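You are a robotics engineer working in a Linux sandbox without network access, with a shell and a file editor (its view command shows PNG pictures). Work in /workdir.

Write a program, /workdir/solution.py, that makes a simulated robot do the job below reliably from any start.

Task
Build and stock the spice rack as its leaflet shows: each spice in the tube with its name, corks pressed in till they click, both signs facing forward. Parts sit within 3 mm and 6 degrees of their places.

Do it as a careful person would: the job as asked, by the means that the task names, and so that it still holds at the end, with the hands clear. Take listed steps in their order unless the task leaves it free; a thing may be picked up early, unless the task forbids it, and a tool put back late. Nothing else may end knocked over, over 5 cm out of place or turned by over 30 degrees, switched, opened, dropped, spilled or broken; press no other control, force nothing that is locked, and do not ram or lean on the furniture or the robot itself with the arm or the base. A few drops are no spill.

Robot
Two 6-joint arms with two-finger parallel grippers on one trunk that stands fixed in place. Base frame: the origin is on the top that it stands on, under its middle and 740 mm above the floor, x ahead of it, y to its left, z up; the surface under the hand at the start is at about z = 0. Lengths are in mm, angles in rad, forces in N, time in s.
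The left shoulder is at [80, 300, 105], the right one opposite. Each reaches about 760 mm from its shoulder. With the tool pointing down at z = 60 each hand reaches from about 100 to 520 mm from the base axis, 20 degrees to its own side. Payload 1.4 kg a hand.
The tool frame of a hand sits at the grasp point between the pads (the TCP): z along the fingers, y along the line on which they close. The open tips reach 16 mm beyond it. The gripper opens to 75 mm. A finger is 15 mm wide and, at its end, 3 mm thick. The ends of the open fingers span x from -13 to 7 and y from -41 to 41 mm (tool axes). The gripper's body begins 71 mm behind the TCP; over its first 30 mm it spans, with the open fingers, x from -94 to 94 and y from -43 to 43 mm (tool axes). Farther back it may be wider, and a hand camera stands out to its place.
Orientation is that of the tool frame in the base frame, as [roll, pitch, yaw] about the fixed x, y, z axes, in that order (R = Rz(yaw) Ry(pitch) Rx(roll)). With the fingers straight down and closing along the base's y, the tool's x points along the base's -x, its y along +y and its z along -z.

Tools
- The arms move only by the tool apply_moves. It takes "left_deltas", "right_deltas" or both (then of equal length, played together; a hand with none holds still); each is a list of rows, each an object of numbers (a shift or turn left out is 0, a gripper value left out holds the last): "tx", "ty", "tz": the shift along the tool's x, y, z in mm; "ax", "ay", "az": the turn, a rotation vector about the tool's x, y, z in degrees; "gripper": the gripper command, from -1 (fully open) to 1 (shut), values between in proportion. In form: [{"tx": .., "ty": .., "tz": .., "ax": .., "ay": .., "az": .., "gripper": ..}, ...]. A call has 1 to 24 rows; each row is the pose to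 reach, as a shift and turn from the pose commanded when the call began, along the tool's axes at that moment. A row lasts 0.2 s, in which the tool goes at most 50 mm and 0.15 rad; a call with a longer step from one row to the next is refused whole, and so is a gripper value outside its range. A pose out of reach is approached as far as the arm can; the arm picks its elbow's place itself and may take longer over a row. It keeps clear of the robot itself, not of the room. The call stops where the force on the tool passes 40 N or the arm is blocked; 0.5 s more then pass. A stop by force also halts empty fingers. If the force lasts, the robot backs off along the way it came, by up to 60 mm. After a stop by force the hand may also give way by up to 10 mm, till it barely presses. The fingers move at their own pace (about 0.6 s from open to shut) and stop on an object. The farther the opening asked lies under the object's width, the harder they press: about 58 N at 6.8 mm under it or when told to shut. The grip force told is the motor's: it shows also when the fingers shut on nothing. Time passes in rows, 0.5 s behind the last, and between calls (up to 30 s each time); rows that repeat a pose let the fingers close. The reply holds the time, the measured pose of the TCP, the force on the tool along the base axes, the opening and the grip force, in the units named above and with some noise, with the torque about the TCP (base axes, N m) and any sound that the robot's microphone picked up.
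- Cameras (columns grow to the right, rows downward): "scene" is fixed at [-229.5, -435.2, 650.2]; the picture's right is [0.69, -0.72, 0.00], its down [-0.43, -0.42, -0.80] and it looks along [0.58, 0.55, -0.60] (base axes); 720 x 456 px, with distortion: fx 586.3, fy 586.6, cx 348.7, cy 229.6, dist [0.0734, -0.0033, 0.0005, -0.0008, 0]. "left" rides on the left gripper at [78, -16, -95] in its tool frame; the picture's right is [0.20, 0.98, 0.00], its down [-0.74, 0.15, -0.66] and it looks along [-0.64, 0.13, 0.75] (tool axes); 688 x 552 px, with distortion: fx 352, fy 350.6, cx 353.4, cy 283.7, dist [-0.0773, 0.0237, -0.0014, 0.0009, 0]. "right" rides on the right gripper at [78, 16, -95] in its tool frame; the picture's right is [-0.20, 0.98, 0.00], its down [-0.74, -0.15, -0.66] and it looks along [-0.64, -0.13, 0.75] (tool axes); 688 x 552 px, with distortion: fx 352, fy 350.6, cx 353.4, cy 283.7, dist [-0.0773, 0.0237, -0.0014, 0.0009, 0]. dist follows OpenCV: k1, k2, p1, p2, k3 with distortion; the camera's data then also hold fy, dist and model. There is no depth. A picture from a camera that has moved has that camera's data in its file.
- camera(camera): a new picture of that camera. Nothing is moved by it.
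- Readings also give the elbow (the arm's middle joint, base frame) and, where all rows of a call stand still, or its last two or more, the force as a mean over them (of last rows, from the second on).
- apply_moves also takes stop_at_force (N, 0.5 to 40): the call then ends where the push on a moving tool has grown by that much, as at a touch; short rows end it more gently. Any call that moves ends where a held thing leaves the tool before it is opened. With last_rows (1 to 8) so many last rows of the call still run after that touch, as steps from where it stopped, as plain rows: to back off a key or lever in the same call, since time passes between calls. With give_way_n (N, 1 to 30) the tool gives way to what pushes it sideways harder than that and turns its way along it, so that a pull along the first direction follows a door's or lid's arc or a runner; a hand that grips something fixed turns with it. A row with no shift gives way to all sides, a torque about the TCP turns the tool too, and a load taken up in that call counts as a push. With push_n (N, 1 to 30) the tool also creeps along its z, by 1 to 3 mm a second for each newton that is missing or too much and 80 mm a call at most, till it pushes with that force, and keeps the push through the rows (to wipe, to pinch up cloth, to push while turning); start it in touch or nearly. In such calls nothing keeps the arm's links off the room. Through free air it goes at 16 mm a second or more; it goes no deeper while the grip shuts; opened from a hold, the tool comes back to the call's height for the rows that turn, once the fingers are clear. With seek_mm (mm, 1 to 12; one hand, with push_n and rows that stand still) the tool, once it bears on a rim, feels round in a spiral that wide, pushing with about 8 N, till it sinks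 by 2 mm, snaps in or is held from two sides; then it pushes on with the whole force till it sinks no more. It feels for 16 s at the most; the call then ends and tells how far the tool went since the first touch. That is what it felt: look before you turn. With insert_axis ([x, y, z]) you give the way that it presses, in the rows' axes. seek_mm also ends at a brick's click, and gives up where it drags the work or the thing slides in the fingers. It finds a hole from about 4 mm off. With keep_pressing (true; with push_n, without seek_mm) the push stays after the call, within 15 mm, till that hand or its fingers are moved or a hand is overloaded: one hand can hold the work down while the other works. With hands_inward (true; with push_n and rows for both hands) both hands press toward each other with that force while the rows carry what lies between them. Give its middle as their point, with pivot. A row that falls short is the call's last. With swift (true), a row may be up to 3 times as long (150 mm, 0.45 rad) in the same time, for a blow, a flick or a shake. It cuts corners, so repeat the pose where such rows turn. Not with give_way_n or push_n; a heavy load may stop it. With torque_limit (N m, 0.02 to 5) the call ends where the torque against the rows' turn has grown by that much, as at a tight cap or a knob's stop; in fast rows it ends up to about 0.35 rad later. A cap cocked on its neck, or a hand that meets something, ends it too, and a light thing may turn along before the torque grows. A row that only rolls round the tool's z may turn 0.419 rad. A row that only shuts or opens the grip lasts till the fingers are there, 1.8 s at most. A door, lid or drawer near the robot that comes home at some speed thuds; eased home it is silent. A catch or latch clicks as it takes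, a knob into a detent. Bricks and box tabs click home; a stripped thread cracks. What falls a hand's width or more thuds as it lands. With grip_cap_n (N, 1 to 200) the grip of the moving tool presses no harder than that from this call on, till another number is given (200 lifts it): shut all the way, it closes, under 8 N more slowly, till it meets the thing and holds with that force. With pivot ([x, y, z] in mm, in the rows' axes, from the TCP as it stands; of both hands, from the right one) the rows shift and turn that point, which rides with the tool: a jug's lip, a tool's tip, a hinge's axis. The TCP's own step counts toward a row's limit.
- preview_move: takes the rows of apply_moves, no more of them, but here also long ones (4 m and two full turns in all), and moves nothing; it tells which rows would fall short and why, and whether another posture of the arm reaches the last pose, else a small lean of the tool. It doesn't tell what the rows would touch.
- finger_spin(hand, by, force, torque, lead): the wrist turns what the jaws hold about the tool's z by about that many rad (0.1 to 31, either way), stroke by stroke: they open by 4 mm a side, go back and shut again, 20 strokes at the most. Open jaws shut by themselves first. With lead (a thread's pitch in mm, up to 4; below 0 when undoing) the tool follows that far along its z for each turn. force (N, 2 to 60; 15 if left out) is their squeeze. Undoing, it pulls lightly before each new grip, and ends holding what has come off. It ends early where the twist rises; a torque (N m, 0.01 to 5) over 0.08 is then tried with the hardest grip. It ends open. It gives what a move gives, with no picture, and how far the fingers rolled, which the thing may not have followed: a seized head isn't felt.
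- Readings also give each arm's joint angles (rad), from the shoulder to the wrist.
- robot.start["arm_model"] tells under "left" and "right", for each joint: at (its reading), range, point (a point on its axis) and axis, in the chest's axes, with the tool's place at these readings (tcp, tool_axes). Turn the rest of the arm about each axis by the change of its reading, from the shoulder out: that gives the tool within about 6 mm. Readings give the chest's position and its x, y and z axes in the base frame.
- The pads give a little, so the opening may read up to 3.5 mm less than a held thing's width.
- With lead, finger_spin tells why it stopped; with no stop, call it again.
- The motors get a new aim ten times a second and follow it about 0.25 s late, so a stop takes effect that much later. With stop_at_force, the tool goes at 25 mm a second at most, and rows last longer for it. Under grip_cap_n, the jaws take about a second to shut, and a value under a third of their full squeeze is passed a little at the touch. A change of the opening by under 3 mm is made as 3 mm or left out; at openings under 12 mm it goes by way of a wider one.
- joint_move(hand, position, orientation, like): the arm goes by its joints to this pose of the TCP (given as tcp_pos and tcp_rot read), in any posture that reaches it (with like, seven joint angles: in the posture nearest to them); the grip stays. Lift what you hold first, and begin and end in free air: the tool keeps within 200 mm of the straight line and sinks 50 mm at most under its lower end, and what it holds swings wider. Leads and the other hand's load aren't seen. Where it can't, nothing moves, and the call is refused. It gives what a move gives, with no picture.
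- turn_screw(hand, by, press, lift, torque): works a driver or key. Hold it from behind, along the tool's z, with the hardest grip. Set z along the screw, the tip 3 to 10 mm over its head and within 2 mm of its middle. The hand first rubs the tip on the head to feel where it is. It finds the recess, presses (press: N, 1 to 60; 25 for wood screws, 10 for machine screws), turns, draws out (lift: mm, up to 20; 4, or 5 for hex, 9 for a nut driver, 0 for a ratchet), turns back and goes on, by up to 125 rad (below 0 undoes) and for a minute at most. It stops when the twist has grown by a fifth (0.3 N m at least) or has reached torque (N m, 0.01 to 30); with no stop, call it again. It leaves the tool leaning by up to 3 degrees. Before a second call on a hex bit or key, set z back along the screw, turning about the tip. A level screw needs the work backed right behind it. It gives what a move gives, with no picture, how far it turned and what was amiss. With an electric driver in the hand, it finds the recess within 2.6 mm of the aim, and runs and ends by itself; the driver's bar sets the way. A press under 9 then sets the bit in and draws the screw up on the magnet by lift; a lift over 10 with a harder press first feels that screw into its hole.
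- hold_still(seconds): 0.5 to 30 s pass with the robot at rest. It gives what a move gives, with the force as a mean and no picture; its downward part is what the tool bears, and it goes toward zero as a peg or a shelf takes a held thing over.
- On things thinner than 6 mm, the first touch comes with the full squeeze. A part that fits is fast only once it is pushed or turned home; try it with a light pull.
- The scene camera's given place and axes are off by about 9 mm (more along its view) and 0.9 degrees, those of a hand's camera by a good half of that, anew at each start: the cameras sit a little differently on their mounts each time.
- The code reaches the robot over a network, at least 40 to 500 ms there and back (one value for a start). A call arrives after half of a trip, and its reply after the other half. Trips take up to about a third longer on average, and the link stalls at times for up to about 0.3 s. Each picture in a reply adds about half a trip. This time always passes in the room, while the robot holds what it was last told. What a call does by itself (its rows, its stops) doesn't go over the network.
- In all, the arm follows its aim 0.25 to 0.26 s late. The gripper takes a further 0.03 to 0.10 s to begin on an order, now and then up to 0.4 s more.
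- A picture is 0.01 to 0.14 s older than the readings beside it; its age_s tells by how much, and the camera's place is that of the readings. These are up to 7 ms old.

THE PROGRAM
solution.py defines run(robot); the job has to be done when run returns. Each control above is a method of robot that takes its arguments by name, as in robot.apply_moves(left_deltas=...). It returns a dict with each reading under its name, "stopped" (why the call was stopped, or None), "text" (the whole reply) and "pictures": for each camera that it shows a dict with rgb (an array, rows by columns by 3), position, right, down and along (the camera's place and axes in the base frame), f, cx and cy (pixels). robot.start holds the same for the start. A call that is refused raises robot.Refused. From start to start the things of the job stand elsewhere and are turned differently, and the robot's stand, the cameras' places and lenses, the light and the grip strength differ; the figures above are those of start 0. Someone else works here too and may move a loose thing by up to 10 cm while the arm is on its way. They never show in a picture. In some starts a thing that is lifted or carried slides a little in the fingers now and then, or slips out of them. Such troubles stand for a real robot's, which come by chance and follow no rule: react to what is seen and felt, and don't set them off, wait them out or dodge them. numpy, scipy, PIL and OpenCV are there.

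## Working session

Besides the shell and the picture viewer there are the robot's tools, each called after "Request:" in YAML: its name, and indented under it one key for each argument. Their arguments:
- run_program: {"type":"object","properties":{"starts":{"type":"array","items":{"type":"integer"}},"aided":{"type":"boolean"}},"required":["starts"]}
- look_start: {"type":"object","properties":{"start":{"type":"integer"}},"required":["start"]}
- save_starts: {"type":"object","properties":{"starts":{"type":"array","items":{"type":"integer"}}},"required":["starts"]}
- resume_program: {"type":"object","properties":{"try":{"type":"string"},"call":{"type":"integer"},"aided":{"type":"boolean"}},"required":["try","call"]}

Start 0 reads:
t: 0.0
left_tcp_pos: [396.8, 296.3, 115.7]
left_tcp_rot: [-3.138, -0.028, -3.142]
left_force: [0.8, -0.1, -0.1]
left_wrist_torque: [-0.01, 0.03, 0.02]
left_finger_gap: 75.1
left_gripper_force: 0.1
left_joint angles: [0.007, 0.452, 0.0, 1.311, 1.407, 1.567, 0.007]
left_elbow: [195.1, 299.1, 342.1]
right_tcp_pos: [398.5, -296.6, 123.3]
right_tcp_rot: [3.136, -0.017, 3.138]
right_force: [0.4, -0.1, -0.8]
right_wrist_torque: [0.0, 0.0, 0.02]
right_finger_gap: 75.1
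right_gripper_force: 0.0
right_joint angles: [0.007, 0.45, 0.0, 1.279, 1.428, 1.566, 0.009]
right_elbow: [195.1, -299.0, 343.0]
chest position: [0.0, -0.1, 105.0]
chest axes: [[1.0, 0.0, 0.0], [0.0, 1.0, 0.0], [0.0, 0.0, 1.0]]
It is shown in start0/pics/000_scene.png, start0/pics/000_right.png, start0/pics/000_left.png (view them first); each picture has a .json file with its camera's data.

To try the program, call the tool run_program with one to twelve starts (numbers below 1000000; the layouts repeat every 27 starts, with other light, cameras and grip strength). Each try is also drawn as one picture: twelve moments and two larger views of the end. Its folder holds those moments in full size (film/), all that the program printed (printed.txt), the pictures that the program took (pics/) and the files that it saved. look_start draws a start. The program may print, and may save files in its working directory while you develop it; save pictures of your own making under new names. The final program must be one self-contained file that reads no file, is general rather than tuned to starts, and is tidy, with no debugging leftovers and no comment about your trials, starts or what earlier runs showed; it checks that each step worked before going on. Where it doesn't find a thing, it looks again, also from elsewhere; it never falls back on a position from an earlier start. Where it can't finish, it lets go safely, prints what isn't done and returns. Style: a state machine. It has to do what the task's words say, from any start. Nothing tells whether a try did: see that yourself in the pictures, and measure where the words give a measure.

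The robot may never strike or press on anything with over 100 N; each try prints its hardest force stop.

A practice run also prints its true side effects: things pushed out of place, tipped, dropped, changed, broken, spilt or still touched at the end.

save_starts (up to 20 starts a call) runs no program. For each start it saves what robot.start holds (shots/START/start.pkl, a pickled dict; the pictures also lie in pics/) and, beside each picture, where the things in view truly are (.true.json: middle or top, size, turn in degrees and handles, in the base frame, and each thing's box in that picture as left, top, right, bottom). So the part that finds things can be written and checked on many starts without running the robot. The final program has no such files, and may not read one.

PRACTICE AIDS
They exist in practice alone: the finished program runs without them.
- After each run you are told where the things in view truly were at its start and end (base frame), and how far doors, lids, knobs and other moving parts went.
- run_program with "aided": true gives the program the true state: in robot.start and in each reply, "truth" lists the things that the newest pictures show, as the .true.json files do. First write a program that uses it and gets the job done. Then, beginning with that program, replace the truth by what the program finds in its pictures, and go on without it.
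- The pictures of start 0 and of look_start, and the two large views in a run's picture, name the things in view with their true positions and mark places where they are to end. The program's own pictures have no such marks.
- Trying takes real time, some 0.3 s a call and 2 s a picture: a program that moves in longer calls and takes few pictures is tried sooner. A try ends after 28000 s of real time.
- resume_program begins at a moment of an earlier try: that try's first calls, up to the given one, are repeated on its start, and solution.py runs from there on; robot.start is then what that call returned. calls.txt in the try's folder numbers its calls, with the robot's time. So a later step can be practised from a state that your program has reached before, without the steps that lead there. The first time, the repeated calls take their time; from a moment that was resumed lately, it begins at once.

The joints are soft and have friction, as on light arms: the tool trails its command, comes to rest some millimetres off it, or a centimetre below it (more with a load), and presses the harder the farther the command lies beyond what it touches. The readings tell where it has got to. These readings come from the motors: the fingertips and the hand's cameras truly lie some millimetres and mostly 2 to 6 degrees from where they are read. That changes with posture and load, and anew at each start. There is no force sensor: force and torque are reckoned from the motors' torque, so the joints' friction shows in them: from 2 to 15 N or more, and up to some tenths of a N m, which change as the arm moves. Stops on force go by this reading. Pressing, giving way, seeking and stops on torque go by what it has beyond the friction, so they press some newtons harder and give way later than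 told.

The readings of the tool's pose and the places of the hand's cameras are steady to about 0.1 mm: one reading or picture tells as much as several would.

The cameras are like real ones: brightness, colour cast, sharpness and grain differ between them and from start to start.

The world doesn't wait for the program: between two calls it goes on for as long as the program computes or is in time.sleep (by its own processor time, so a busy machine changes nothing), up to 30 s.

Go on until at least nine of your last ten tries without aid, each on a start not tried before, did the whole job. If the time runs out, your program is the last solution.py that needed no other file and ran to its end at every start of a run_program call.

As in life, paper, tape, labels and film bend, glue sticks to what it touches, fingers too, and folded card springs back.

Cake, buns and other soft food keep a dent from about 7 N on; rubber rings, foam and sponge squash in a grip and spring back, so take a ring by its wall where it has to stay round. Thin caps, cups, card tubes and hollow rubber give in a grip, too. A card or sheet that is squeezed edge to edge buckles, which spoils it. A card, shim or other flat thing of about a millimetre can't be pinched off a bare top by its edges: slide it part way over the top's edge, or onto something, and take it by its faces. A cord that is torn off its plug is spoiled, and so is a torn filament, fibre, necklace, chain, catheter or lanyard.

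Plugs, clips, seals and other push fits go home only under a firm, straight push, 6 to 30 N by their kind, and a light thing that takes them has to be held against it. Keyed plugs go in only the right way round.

```bash
cd /workdir; ls -laR . | head -50; nproc; free -g; python3 -c "import cv2, scipy, numpy; print(cv2.__version__, scipy.__version__, numpy.__version__)"; pip list 2>/dev/null
```

```text
.:
total 16
drwxr-xr-x  4 agent agent 4096 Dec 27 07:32 .
drwxr-xr-x 22 root  root  4096 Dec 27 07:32 ..
drwxr-xr-x  2 agent agent 4096 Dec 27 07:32 pics
drwxr-xr-x  3 agent agent 4096 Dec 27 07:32 start0

./pics:
total 8
drwxr-xr-x 2 agent agent 4096 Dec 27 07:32 .
drwxr-xr-x 4 agent agent 4096 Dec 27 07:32 ..

./start0:
total 12
drwxr-xr-x 3 agent agent 4096 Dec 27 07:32 .
drwxr-xr-x 4 agent agent 4096 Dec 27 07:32 ..
drwxr-xr-x 2 agent agent 4096 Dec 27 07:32 pics

./start0/pics:
total 1448
drwxr-xr-x 2 agent agent   4096 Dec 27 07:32 .
drwxr-xr-x 3 agent agent   4096 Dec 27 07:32 ..
-rw-r--r-- 1 agent agent    274 Jan  1  1970 000_left.json
-rw-r--r-- 1 agent agent 448662 Jan  1  1970 000_left.png
-rw-r--r-- 1 agent agent    273 Jan  1  1970 000_right.json
-rw-r--r-- 1 agent agent 502013 Jan  1  1970 000_right.png
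-rw-r--r-- 1 agent agent    276 Jan  1  1970 000_scene.json
-rw-r--r-- 1 agent agent 505144 Jan  1  1970 000_scene.png
2
               total        used        free      shared  buff/cache   available
Mem:               3           0           3           0           0           3
Swap:              0           0           0
4.12.0 1.16.1 2.3.5
```

View /workdir/start0/pics/000_scene.png

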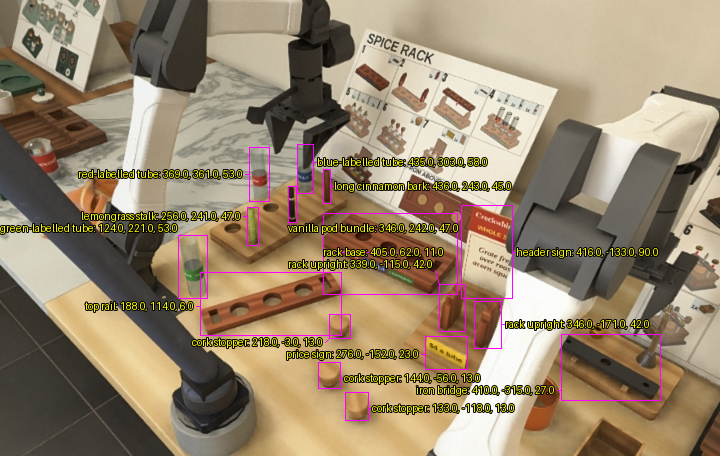

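View /workdir/start0/pics/000_right.png

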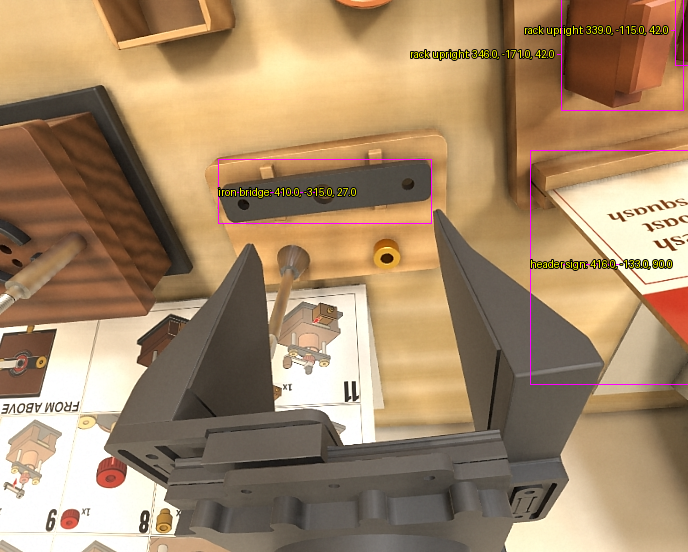

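View /workdir/start0/pics/000_left.png

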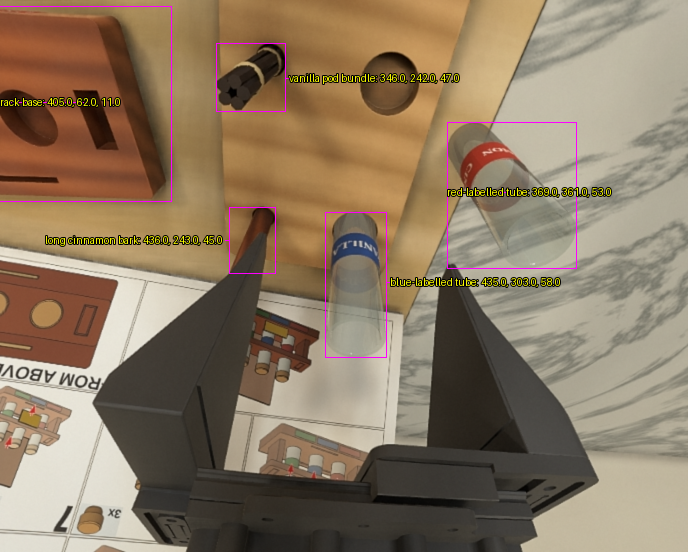

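Request:
save_starts:
  starts: [0,1,2,3,4,5,6,7,8,9,10,11,12,13,14,15,16,17,18,19]

```text
shots/0: start.pkl, pics/000_scene.true.json, pics/000_right.true.json, pics/000_left.true.json
shots/1: start.pkl, pics/000_scene.true.json, pics/000_right.true.json, pics/000_left.true.json
shots/2: start.pkl, pics/000_scene.true.json, pics/000_right.true.json, pics/000_left.true.json
shots/3: start.pkl, pics/000_scene.true.json, pics/000_right.true.json, pics/000_left.true.json
shots/4: start.pkl, pics/000_scene.true.json, pics/000_right.true.json, pics/000_left.true.json
shots/5: start.pkl, pics/000_scene.true.json, pics/000_right.true.json, pics/000_left.true.json
shots/6: start.pkl, pics/000_scene.true.json, pics/000_right.true.json, pics/000_left.true.json
shots/7: start.pkl, pics/000_scene.true.json, pics/000_right.true.json, pics/000_left.true.json
shots/8: start.pkl, pics/000_scene.true.json, pics/000_right.true.json, pics/000_left.true.json
shots/9: start.pkl, pics/000_scene.true.json, pics/000_right.true.json, pics/000_left.true.json
shots/10: start.pkl, pics/000_scene.true.json, pics/000_right.true.json, pics/000_left.true.json
shots/11: start.pkl, pics/000_scene.true.json, pics/000_right.true.json, pics/000_left.true.json
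shots/12: start.pkl, pics/000_scene.true.json, pics/000_right.true.json, pics/000_left.true.json
shots/13: start.pkl, pics/000_scene.true.json, pics/000_right.true.json, pics/000_left.true.json
shots/14: start.pkl, pics/000_scene.true.json, pics/000_right.true.json, pics/000_left.true.json
shots/15: start.pkl, pics/000_scene.true.json, pics/000_right.true.json, pics/000_left.true.json
shots/16: start.pkl, pics/000_scene.true.json, pics/000_right.true.json, pics/000_left.true.json
shots/17: start.pkl, pics/000_scene.true.json, pics/000_right.true.json, pics/000_left.true.json
shots/18: start.pkl, pics/000_scene.true.json, pics/000_right.true.json, pics/000_left.true.json
shots/19: start.pkl, pics/000_scene.true.json, pics/000_right.true.json, pics/000_left.true.json
```

```bash
cd /workdir; cat start0/pics/*.json; ls -R shots | head -30; cat shots/0/pics/*scene*.true.json
```

```text
{"position": [321.6, 281.1, 213.4], "right": [-0.2032, 0.9791, 0.0021], "down": [0.7565, 0.1556, 0.6351], "along": [0.6215, 0.1306, -0.7724], "f": 352.0, "cx": 353.4, "cy": 283.7, "fy": 350.6, "dist": [-0.0773, 0.0237, -0.0014, 0.0009, 0], "model": "radial", "age_s": 0.114}{"position": [322.4, -281.5, 219.6], "right": [0.2052, 0.9787, 0.0013], "down": [0.7494, -0.158, 0.643], "along": [0.6295, -0.131, -0.7659], "f": 352.0, "cx": 353.4, "cy": 283.7, "fy": 350.6, "dist": [-0.0773, 0.0237, -0.0014, 0.0009, 0], "model": "radial", "age_s": 0.086}{"position": [-229.5, -435.2, 650.2], "right": [0.6934, -0.7206, 0.0], "down": [-0.4325, -0.4162, -0.7998], "along": [0.5763, 0.5546, -0.6002], "f": 586.3, "cx": 348.7, "cy": 229.6, "fy": 586.6, "dist": [0.0734, -0.0033, 0.0005, -0.0008, 0], "model": "radial", "age_s": 0.113}shots:
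0
1
10
11
12
13
14
15
16
17
18
19
2
3
4
5
6
7
8
9

shots/0:
pics
start.pkl

shots/0/pics:
000_left.json
000_left.png
000_left.true.json
{"time_s": 0.0, "things": [{"name": "rack base", "centre": [405.0, 62.0, 11.0], "size": [216.0, 92.0, 22.0], "yaw": -81.0, "tilt": 0, "foot_top_z": [0.0, 22.0], "box": [323, 213, 457, 294]}, {"name": "top rail", "centre": [188.0, 114.0, 6.0], "size": [216.0, 48.0, 12.0], "yaw": 159.0, "tilt": 0, "foot_top_z": [0.0, 12.0], "box": [200, 272, 341, 335]}, {"name": "rack upright", "centre": [339.0, -115.0, 42.0], "size": [12.0, 46.0, 71.0], "yaw": -82.0, "tilt": 0, "foot_top_z": [7.0, 78.0], "box": [439, 284, 465, 331]}, {"name": "rack upright", "centre": [346.0, -171.0, 42.0], "size": [12.0, 46.0, 71.0], "yaw": -82.0, "tilt": 0, "foot_top_z": [7.0, 78.0], "box": [474, 301, 501, 348]}, {"name": "red-labelled tube", "centre": [369.0, 361.0, 53.0], "size": [28.0, 28.0, 105.0], "yaw": 61.0, "tilt": 0, "foot_top_z": [0.0, 105.0], "box": [249, 147, 269, 201]}, {"name": "long cinnamon bark", "centre": [436.0, 243.0, 45.0], "size": [12.0, 12.0, 80.0], "yaw": -89.0, "tilt": 0, "foot_top_z": [5.0, 85.0], "box": [323, 169, 330, 203]}, {"name": "blue-labelled tube", "centre": [435.0, 303.0, 58.0], "size": [28.0, 28.0, 105.0], "yaw": -89.0, "tilt": 0, "foot_top_z": [5.0, 110.0], "box": [297, 144, 313, 193]}, {"name": "vanilla pod bundle", "centre": [346.0, 242.0, 47.0], "size": [12.0, 12.0, 84.0], "yaw": -89.0, "tilt": 0, "foot_top_z": [5.0, 89.0], "box": [288, 186, 296, 222]}, {"name": "green-labelled tube", "centre": [124.0, 221.0, 53.0], "size": [28.0, 28.0, 105.0], "yaw": -127.0, "tilt": 0, "foot_top_z": [0.0, 105.0], "box": [178, 235, 207, 298]}, {"name": "lemongrass stalk", "centre": [256.0, 241.0, 47.0], "size": [12.0, 12.0, 84.0], "yaw": -89.0, "tilt":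 0, "foot_top_z": [5.0, 89.0], "box": [247, 207, 258, 245]}, {"name": "header sign", "centre": [416.0, -133.0, 90.0], "size": [100.0, 3.0, 170.0], "yaw": -82.0, "tilt": 1, "foot_top_z": [5.0, 175.0], "box": [461, 205, 512, 298]}, {"name": "price sign", "centre": [276.0, -152.0, 23.0], "size": [60.0, 3.0, 36.0], "yaw": -82.0, "tilt": 0, "foot_top_z": [5.0, 41.0], "box": [425, 336, 467, 369]}, {"name": "cork stopper", "centre": [218.0, -3.0, 13.0], "size": [30.0, 30.0, 25.0], "yaw": -83.0, "tilt": 0, "foot_top_z": [0.0, 25.0], "box": [329, 314, 350, 338]}, {"name": "cork stopper", "centre": [133.0, -118.0, 13.0], "size": [30.0, 30.0, 25.0], "yaw": -126.0, "tilt": 0, "foot_top_z": [0.0, 25.0], "box": [345, 392, 368, 420]}, {"name": "cork stopper", "centre": [144.0, -56.0, 13.0], "size": [30.0, 30.0, 25.0], "yaw": -90.0, "tilt": 0, "foot_top_z": [0.0, 25.0], "box": [318, 362, 340, 388]}, {"name": "iron bridge", "centre": [410.0, -315.0, 27.0], "size": [132.0, 24.0, 8.0], "yaw": -90.0, "tilt": 0, "foot_top_z": [23.0, 31.0], "box": [561, 334, 660, 400]}]}
```

Request:
save_starts:
  starts: [20,21,22,23,24,25,26]

```text
shots/20: start.pkl, pics/000_scene.true.json, pics/000_right.true.json, pics/000_left.true.json
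shots/21: start.pkl, pics/000_scene.true.json, pics/000_right.true.json, pics/000_left.true.json
shots/22: start.pkl, pics/000_scene.true.json, pics/000_right.true.json, pics/000_left.true.json
shots/23: start.pkl, pics/000_scene.true.json, pics/000_right.true.json, pics/000_left.true.json
shots/24: start.pkl, pics/000_scene.true.json, pics/000_right.true.json, pics/000_left.true.json
shots/25: start.pkl, pics/000_scene.true.json, pics/000_right.true.json, pics/000_left.true.json
shots/26: start.pkl, pics/000_scene.true.json, pics/000_right.true.json, pics/000_left.true.json
```

```bash
cd /workdir; mkdir -p tools view; python3 -c "
import pickle, json
s=pickle.load(open('shots/0/start.pkl','rb'))
for k,v in s.items():
    if k=='pictures':
        for c,p in v.items(): print(c, {a:(b if a!='rgb' else b.shape) for a,b in p.items()})
    else: print(k, repr(v)[:2500])
from PIL import Image
im=Image.fromarray(s['pictures']['scene']['rgb'])
im.crop((160,20,580,430)).resize((1260,1230),Image.LANCZOS).save('view/a.png')
"
```

```text
stopped None
text 't: 0.0\nleft_tcp_pos: [396.8, 296.3, 115.7]\nleft_tcp_rot: [-3.138, -0.028, -3.142]\nleft_force: [0.8, -0.1, -0.1]\nleft_wrist_torque: [-0.01, 0.03, 0.02]\nleft_finger_gap: 75.1\nleft_gripper_force: 0.1\nleft_joint angles: [0.007, 0.452, 0.0, 1.311, 1.407, 1.567, 0.007]\nleft_elbow: [195.1, 299.1, 342.1]\nright_tcp_pos: [398.5, -296.6, 123.3]\nright_tcp_rot: [3.136, -0.017, 3.138]\nright_force: [0.4, -0.1, -0.8]\nright_wrist_torque: [0.0, 0.0, 0.02]\nright_finger_gap: 75.1\nright_gripper_force: 0.0\nright_joint angles: [0.007, 0.45, 0.0, 1.279, 1.428, 1.566, 0.009]\nright_elbow: [195.1, -299.0, 343.0]\nchest position: [0.0, -0.1, 105.0]\nchest axes: [[1.0, 0.0, 0.0], [0.0, 1.0, 0.0], [0.0, 0.0, 1.0]]'
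t 0.0
left_tcp_pos [396.8, 296.3, 115.7]
left_tcp_rot [-3.138, -0.028, -3.142]
left_force [0.8, -0.1, -0.1]
left_wrist_torque [-0.01, 0.03, 0.02]
left_finger_gap 75.1
left_gripper_force 0.1
left_joint angles [0.007, 0.452, 0.0, 1.311, 1.407, 1.567, 0.007]
left_elbow [195.1, 299.1, 342.1]
right_tcp_pos [398.5, -296.6, 123.3]
right_tcp_rot [3.136, -0.017, 3.138]
right_force [0.4, -0.1, -0.8]
right_wrist_torque [0.0, 0.0, 0.02]
right_finger_gap 75.1
right_gripper_force 0.0
right_joint angles [0.007, 0.45, 0.0, 1.279, 1.428, 1.566, 0.009]
right_elbow [195.1, -299.0, 343.0]
chest position [0.0, -0.1, 105.0]
chest axes [[1.0, 0.0, 0.0], [0.0, 1.0, 0.0], [0.0, 0.0, 1.0]]
scene {'position': array([-229.5, -435.2,  650.2]), 'right': array([ 0.6934, -0.7206,  0.    ]), 'down': array([-0.4325, -0.4162, -0.7998]), 'along': array([ 0.5763,  0.5546, -0.6002]), 'f': 586.3, 'cx': 348.7, 'cy': 229.6, 'fy': 586.6, 'dist': array([ 0.0734, -0.0033,  0.0005, -0.0008,  0.    ]), 'model': 'radial', 'age_s': 0.113, 'rgb': (456, 720, 3)}
right {'position': array([ 322.4, -281.5,  219.6]), 'right': array([0.2052, 0.9787, 0.0013]), 'down': array([ 0.7494, -0.158 ,  0.643 ]), 'along': array([ 0.6295, -0.131 , -0.7659]), 'f': 352.0, 'cx': 353.4, 'cy': 283.7, 'fy': 350.6, 'dist': array([-0.0773,  0.0237, -0.0014,  0.0009,  0.    ]), 'model': 'radial', 'age_s': 0.086, 'rgb': (552, 688, 3)}
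left {'position': array([321.6, 281.1, 213.4]), 'right': array([-0.2032,  0.9791,  0.0021]), 'down': array([0.7565, 0.1556, 0.6351]), 'along': array([ 0.6215,  0.1306, -0.7724]), 'f': 352.0, 'cx': 353.4, 'cy': 283.7, 'fy': 350.6, 'dist': array([-0.0773,  0.0237, -0.0014,  0.0009,  0.    ]), 'model': 'radial', 'age_s': 0.114, 'rgb': (552, 688, 3)}
arm_model {'left': {'at': [0.00716, 0.45239, 0.0, 1.31022, 1.40639, 1.56661, 0.00716], 'range': [[-2.58309, 3.01942], [-1.53589, 2.05949], [0.0, 0.0], [0.03491, 3.05433], [-1.53589, 1.53589], [0.03491, 3.10669], [-2.05949, 2.05949]], 'point': [[60.0, 300.0, -40.9], [80.0, 299.8, 0.0], [80.0, 299.8, 0.0], [195.4, 299.0, 237.5], [447.4, 297.2, 249.6], [484.8, 297.0, 174.6], [444.3, 297.1, 140.4]], 'axis': [[0.0, 0.0, -1.0], [0.0072, 1.0, 0.0], [0.0, 0.0, 0.0], [0.0072, 1.0, 0.0], [0.0072, 1.0, 0.0], [0.9996, -0.0072, -0.0275], [0.0275, 0.004, 0.9996]], 'slides': [False, False, False, False, False, False, False], 'tcp': [396.8, 296.6, 10.6], 'tool_axes': [[-0.9996, 0.0001, 0.0275], [-0.0001, 1.0, -0.004], [-0.0275, -0.004, -0.9996]]}, 'right': {'at': [0.00611, 0.45099, 0.0, 1.2795, 1.42785, 1.56591, 0.0089], 'range': [[-2.58309, 3.01942], [-1.53589, 2.05949], [0.0, 0.0], [0.03491, 3.05433], [-1.53589, 1.53589], [0.03491, 3.10669], [-2.05949, 2.05949]], 'point': [[60.0, -300.0, -40.9], [80.0, -299.9, 0.0], [80.0, -299.9, 0.0], [195.1, -299.1, 237.6], [446.5, -297.6, 257.9], [484.7, -297.4, 183.3], [444.6, -297.5, 148.7]], 'axis': [[0.0, 0.0, 1.0], [-0.0061, 1.0, 0.0], [0.0, 0.0, 0.0], [-0.0061, 1.0, 0.0], [-0.0061, 1.0, 0.0], [-0.9998, -0.0061, 0.0167], [-0.0167, 0.0047, -0.9999]], 'slides': [False, False, False, False, False, False, False], 'tcp': [398.5, -296.7, 18.4], 'tool_axes': [[-0.9999, 0.0028, 0.0167], [0.0029, 1.0, 0.0047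], [-0.0167, 0.0047, -0.9999]]}}
```

View /workdir/view/a.png

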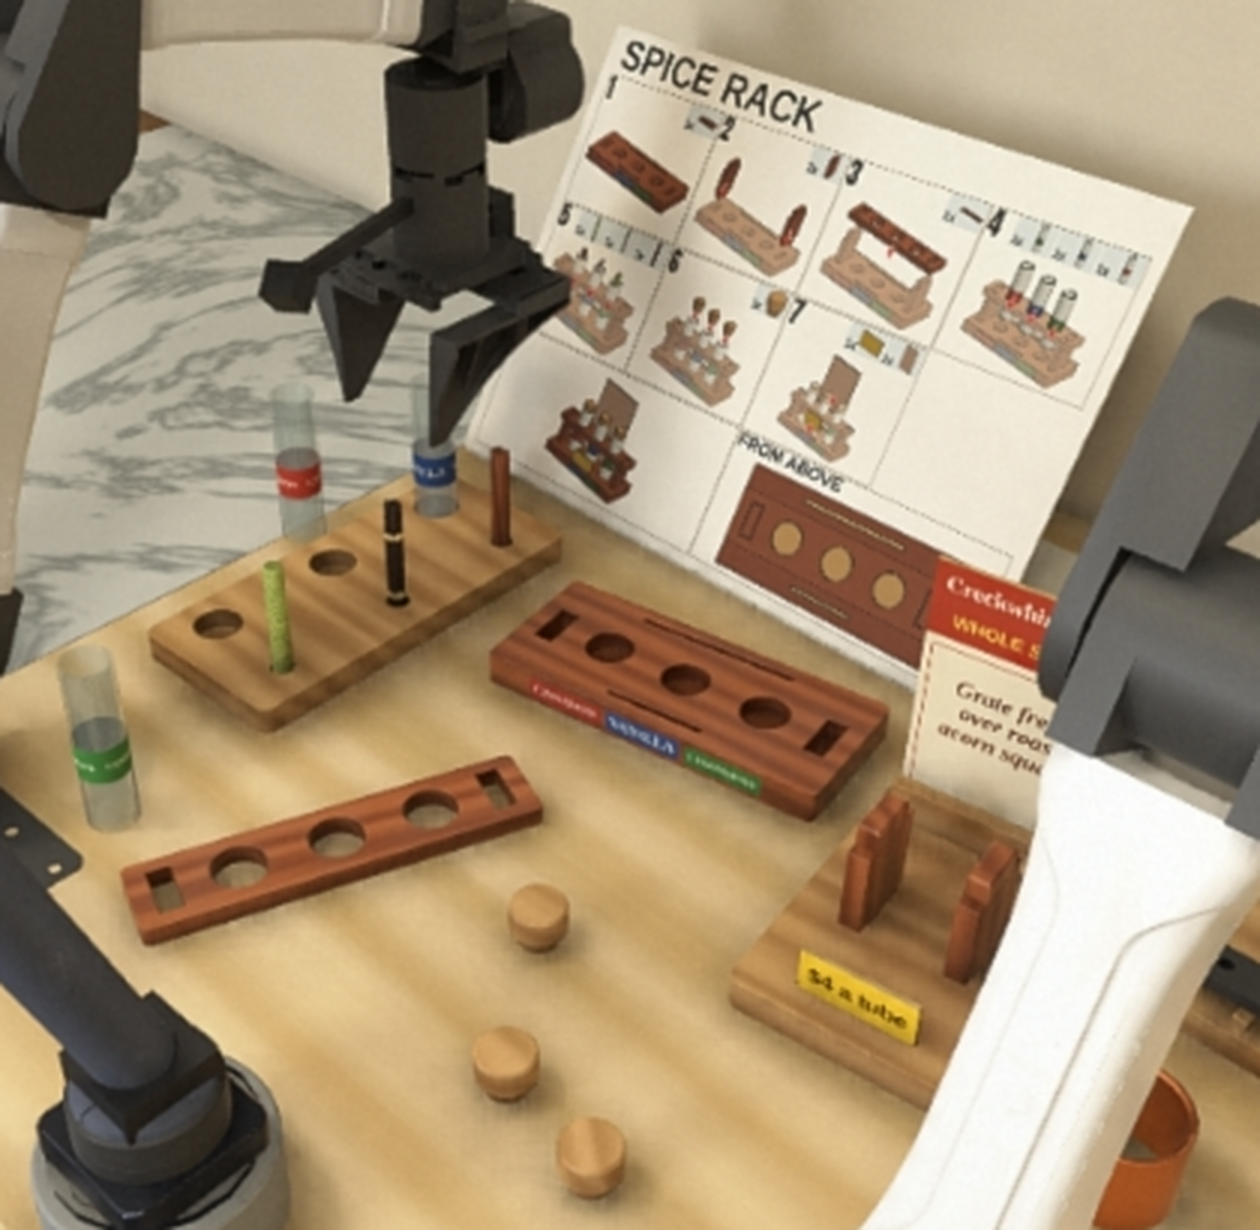

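```bash
cd /workdir; python3 -c "
import pickle, json
from PIL import Image, ImageDraw
for g in range(3):
    W=Image.new('RGB',(3*640,3*420))
    for i in range(9):
        s=pickle.load(open(f'shots/{g*9+i}/start.pkl','rb'))
        im=Image.fromarray(s['pictures']['scene']['rgb']).crop((60,30,700,450))
        ImageDraw.Draw(im).text((5,5),str(g*9+i),fill=(255,0,0))
        W.paste(im,((i%3)*640,(i//3)*420))
    W.save(f'view/g{g}.png')
short={'rack base':'base','top rail':'rail','rack upright':'up','red-labelled tube':'R','blue-labelled tube':'B','green-labelled tube':'G','long cinnamon bark':'cin','vanilla pod bundle':'van','lemongrass stalk':'lem','header sign':'head','price sign':'price','cork stopper':'cork'}
for i in range(27):
    d={}
    for c in ['scene','left','right']:
        for t in json.load(open(f'shots/{i}/pics/000_{c}.true.json'))['things']:
            d[(t['name'],tuple(t['centre']))]=t
    print(i,' '.join('%s(%d,%d,%d;%d)'%(short.get(t['name'],t['name']),*t['centre'],t['yaw']) for t in d.values() if t['name'] in short), '| other:', set(t['name'] for t in d.values() if t['name'] not in short))
"
```

```text
0 base(405,62,11;-81) rail(188,114,6;159) up(339,-115,42;-82) up(346,-171,42;-82) R(369,361,53;61) cin(436,243,45;-89) B(435,303,58;-89) van(346,242,47;-89) G(124,221,53;-127) lem(256,241,47;-89) head(416,-133,90;-82) price(276,-152,23;-82) cork(218,-3,13;-83) cork(133,-118,13;-126) cork(144,-56,13;-90) | other: {'iron bridge'}
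1 base(396,180,11;-78) rail(166,106,6;170) up(360,-10,42;-78) up(372,-65,42;-78) R(137,399,53;-97) cin(427,349,45;-90) B(381,463,53;5) van(337,349,47;-90) lem(247,349,47;-90) head(438,-22,90;-78) price(301,-52,23;-78) cork(180,-38,13;-60) cork(231,-95,13;14) cork(148,-173,13;99) | other: {'burr spindle', 'iron bridge'}
2 base(398,189,11;-75) rail(238,64,6;-95) up(374,1,42;-87) up(377,-55,42;-87) R(261,277,53;-27) cin(427,349,45;-90) B(458,455,53;-74) van(337,349,47;-90) G(167,316,53;1) lem(247,349,47;-90) head(450,-24,90;-87) price(309,-30,23;-87) cork(139,-160,13;161) cork(357,-184,13;97) cork(120,145,13;175) | other: {'burr spindle'}
3 base(383,358,11;-99) rail(227,361,6;-90) up(377,193,42;-90) up(377,137,42;-90) R(307,669,53;-18) cin(427,549,45;-90) B(122,507,53;-133) G(178,535,53;-1) head(451,165,90;-90) price(310,165,23;-90) cork(236,202,13;108) cork(218,83,13;-20) cork(521,125,13;24) | other: {'card stand', 'steel crank', 'walnut mill box'}
4 base(417,84,11;-84) rail(190,159,6;0) up(377,-107,42;-90) up(377,-163,42;-90) R(164,298,53;64) cin(428,266,45;-95) B(433,325,58;-95) van(338,273,47;-95) G(239,15,53;129) lem(248,281,47;-95) head(451,-135,90;-90) price(310,-135,23;-90) cork(121,-72,13;176) cork(139,0,13;156) cork(313,28,13;-71) | other: {'iron bridge'}
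5 base(338,380,11;-91) rail(232,340,6;80) up(377,193,42;-90) up(377,137,42;-90) R(95,509,53;-3) cin(427,549,45;-90) B(397,661,53;9) van(337,549,47;-90) G(312,660,53;62) lem(247,549,47;-90) head(451,165,90;-90) price(310,165,23;-90) cork(186,127,13;-146) cork(147,444,13;-149) cork(208,16,13;-16) | other: {'steel crank'}
6 base(376,388,11;-107) rail(203,378,6;-55) up(375,204,42;-91) up(374,148,42;-91) R(92,531,53;87) cin(409,561,45;-93) B(338,670,53;-169) van(319,566,47;-93) G(78,459,53;-144) lem(229,571,47;-93) head(448,174,90;-91) cork(234,122,13;118) cork(122,93,13;-150) cork(102,172,13;105) | other: {'card stand', 'steel crank'}
7 base(371,58,11;-87) rail(245,56,6;-92) up(349,-125,42;-84) up(355,-181,42;-84) R(180,321,53;-113) cin(438,244,45;-89) B(436,304,58;-89) van(348,241,47;-89) G(353,363,53;-53) lem(258,239,47;-89) head(425,-145,90;-84) price(286,-160,23;-84) cork(492,-188,13;93) cork(148,139,13;58) cork(152,-31,13;57) | other: {'iron bridge'}
8 base(407,84,11;-100) rail(191,137,6;-11) up(277,-109,42;-88) up(279,-165,42;-88) R(337,309,58;-90) cin(427,249,45;-90) B(269,363,53;112) van(337,249,47;-90) G(386,361,53;57) lem(247,249,47;-90) head(352,-135,90;-88) price(211,-139,23;-88) cork(212,-15,13;6) cork(128,7,13;-119) cork(296,-15,13;-58) | other: {'iron bridge'}
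9 base(369,267,11;-110) rail(172,273,6;76) up(377,93,42;-90) up(377,37,42;-90) R(141,440,53;54) cin(427,449,45;-90) B(150,555,53;76) van(337,449,47;-90) G(519,503,53;178) lem(247,449,47;-90) head(451,65,90;-90) price(310,65,23;-90) cork(160,-84,13;-132) cork(181,51,13;-75) cork(249,-9,13;178) | other: {'walnut mill box'}
10 base(398,195,11;-97) rail(188,112,6;-7) up(316,14,42;-87) up(319,-42,42;-87) R(172,372,53;-43) cin(427,349,45;-90) van(337,349,47;-90) G(162,297,53;-148) lem(247,349,47;-90) head(392,-10,90;-87) price(251,-18,23;-87) cork(466,-19,13;123) cork(273,270,13;114) cork(183,-48,13;-69) | other: {'burr spindle', 'iron bridge'}
11 base(415,267,11;-94) rail(287,293,6;-88) up(361,93,42;-89) up(362,37,42;-89) R(503,556,53;-6) cin(427,449,45;-90) van(337,449,47;-90) G(221,364,53;92) lem(247,449,47;-90) head(435,67,90;-89) price(294,64,23;-89) cork(222,28,13;-83) cork(110,-22,13;-31) cork(206,209,13;18) | other: {'napkin', 'walnut mill box'}
12 base(384,72,11;-92) rail(251,81,6;-86) up(332,-103,42;-101) up(321,-157,42;-101) R(275,364,53;173) cin(417,238,45;-92) B(119,164,53;117) van(327,241,47;-92) G(181,145,53;-138) lem(237,244,47;-92) head(399,-145,90;-101) price(261,-117,23;-101) cork(178,-89,13;-26) cork(153,39,13;-115) cork(169,-178,13;-7) | other: {'iron bridge'}
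13 base(353,95,11;-93) rail(254,84,6;-93) up(338,-113,42;-86) up(342,-169,42;-86) R(144,130,53;102) cin(430,265,45;-92) B(439,84,53;-100) van(340,268,47;-92) G(149,216,53;-38) lem(250,272,47;-92) head(413,-136,90;-86) price(273,-146,23;-86) cork(149,-151,13;142) cork(168,-53,13;17) cork(175,39,13;43) | other: {'iron bridge'}
14 base(388,279,11;-91) rail(260,263,6;-70) up(377,93,42;-90) up(377,37,42;-90) R(100,451,53;-113) cin(416,439,45;-92) B(456,561,53;-114) van(326,442,47;-92) G(337,564,53;-92) lem(236,444,47;-92) head(451,65,90;-90) price(310,65,23;-90) cork(139,146,13;176) cork(211,-60,13;136) cork(109,34,13;32) | other: {'walnut mill box'}
15 base(370,62,11;-88) rail(156,48,6;-94) up(377,-107,42;-90) up(377,-163,42;-90) R(229,60,53;-91) cin(376,233,45;-91) B(469,37,53;54) van(286,234,47;-91) G(450,267,53;1) lem(197,234,47;-91) head(451,-135,90;-90) price(310,-135,23;-90) cork(209,-124,13;26) cork(280,-23,13;168) cork(195,-257,13;19) | other: {'iron bridge'}
16 base(358,416,11;-93) rail(130,438,6;170) up(327,187,42;-90) R(214,709,53;-53) cin(377,599,45;-90) B(120,609,53;42) van(287,599,47;-90) G(125,673,53;-178) lem(197,599,47;-90) head(401,215,90;-90) price(260,215,23;-90) cork(174,213,13;47) cork(116,100,13;14) cork(132,349,13;50) | other: {'ring burr', 'steel crank'}
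17 base(394,94,11;-96) rail(255,84,6;-100) up(342,-90,42;-95) up(337,-146,42;-95) R(166,315,53;-120) cin(427,249,45;-90) B(538,359,53;173) van(337,249,47;-90) G(174,166,53;-158) lem(247,249,47;-90) head(413,-125,90;-95) price(273,-112,23;-95) cork(80,-100,13;-97) cork(139,-36,13;50) cork(161,-187,13;157) | other: {'iron bridge'}
18 base(393,361,11;-93) rail(284,376,6;-88) up(371,187,42;-95) up(366,131,42;-95) R(147,425,53;-5) cin(427,549,45;-90) B(203,438,53;170) van(337,549,47;-90) G(83,597,53;-119) lem(247,549,47;-90) head(442,153,90;-95) price(302,165,23;-95) cork(217,103,13;-101) cork(164,555,13;-160) cork(206,280,13;160) | other: {'steel crank'}
19 base(387,83,11;82) rail(256,76,6;-87) up(326,-95,42;-96) up(320,-151,42;-96) R(351,353,53;-7) cin(427,249,45;-90) B(118,130,53;66) van(337,249,47;-90) G(179,68,53;142) lem(247,249,47;-90) head(396,-131,90;-96) price(256,-116,23;-96) cork(119,56,13;-20) cork(152,-69,13;-133) cork(20,-95,13;-89) | other: {'iron bridge'}
20 base(377,279,11;-86) rail(250,290,6;-96) up(365,106,42;-97) up(358,51,42;-97) R(365,560,53;8) cin(427,449,45;-90) B(139,495,53;-12) van(337,449,47;-90) G(175,435,53;106) lem(247,449,47;-90) head(435,69,90;-97) price(295,87,23;-97) cork(353,-46,13;-149) cork(544,1,13;-1) cork(130,190,13;-52) | other: {'walnut mill box'}
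21 base(370,64,11;-101) rail(223,21,6;-89) up(372,-114,42;-92) up(370,-170,42;-92) R(61,124,53;67) cin(434,229,45;-93) B(370,359,53;134) van(344,233,47;-93) G(119,154,53;-24) lem(254,238,47;-93) head(445,-144,90;-92) price(304,-139,23;-92) cork(125,-153,13;-126) cork(116,0,13;-74) cork(622,-121,13;11) | other: {'iron bridge'}
22 base(400,137,11;-86) rail(289,112,6;-91) up(357,-76,42;-92) up(355,-132,42;-92) R(204,414,53;149) cin(435,290,45;-89) B(363,410,53;-93) van(345,289,47;-89) G(150,213,53;-156) lem(255,288,47;-89) head(430,-107,90;-92) price(289,-102,23;-92) cork(218,148,13;60) cork(137,-198,13;-159) cork(203,-146,13;-134) | other: {'iron bridge'}
23 base(398,364,11;-94) rail(156,431,6;3) up(363,186,42;-100) up(354,131,42;-100) R(112,498,53;-172) cin(427,549,45;-90) B(390,658,53;-83) van(337,549,47;-90) G(139,549,53;-28) lem(247,549,47;-90) head(431,146,90;-100) price(292,170,23;-100) cork(221,215,13;61) cork(517,109,13;-15) cork(190,367,13;-165) | other: {'steel crank'}
24 base(383,80,11;-77) rail(245,67,6;-85) up(377,-107,42;-90) up(377,-163,42;-90) R(112,176,53;-81) cin(434,238,45;-90) B(254,356,53;113) van(344,238,47;-90) G(240,-80,53;-156) lem(254,237,47;-90) head(451,-135,90;-90) price(310,-135,23;-90) cork(158,61,13;128) cork(171,-135,13;18) cork(239,-142,13;-157) | other: {'iron bridge'}
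25 base(403,73,11;-95) rail(248,73,6;-98) up(377,-107,42;-90) up(377,-163,42;-90) R(101,158,53;67) cin(433,230,45;-93) B(297,356,53;-14) van(343,235,47;-93) G(124,66,53;-155) lem(253,240,47;-93) head(451,-135,90;-90) price(310,-135,23;-90) cork(101,9,13;46) cork(245,-100,13;1) cork(256,-154,13;-169) | other: {'iron bridge'}
26 base(393,93,11;-104) rail(173,97,6;-92) up(311,-100,42;-75) up(325,-154,42;-75) R(397,362,53;30) cin(427,249,45;-90) B(260,98,53;95) van(337,249,47;-90) G(302,363,53;-6) lem(247,249,47;-90) head(389,-108,90;-75) price(253,-145,23;-75) cork(84,50,13;156) cork(508,-192,13;-106) cork(236,40,13;30) | other: {'iron bridge'}
```

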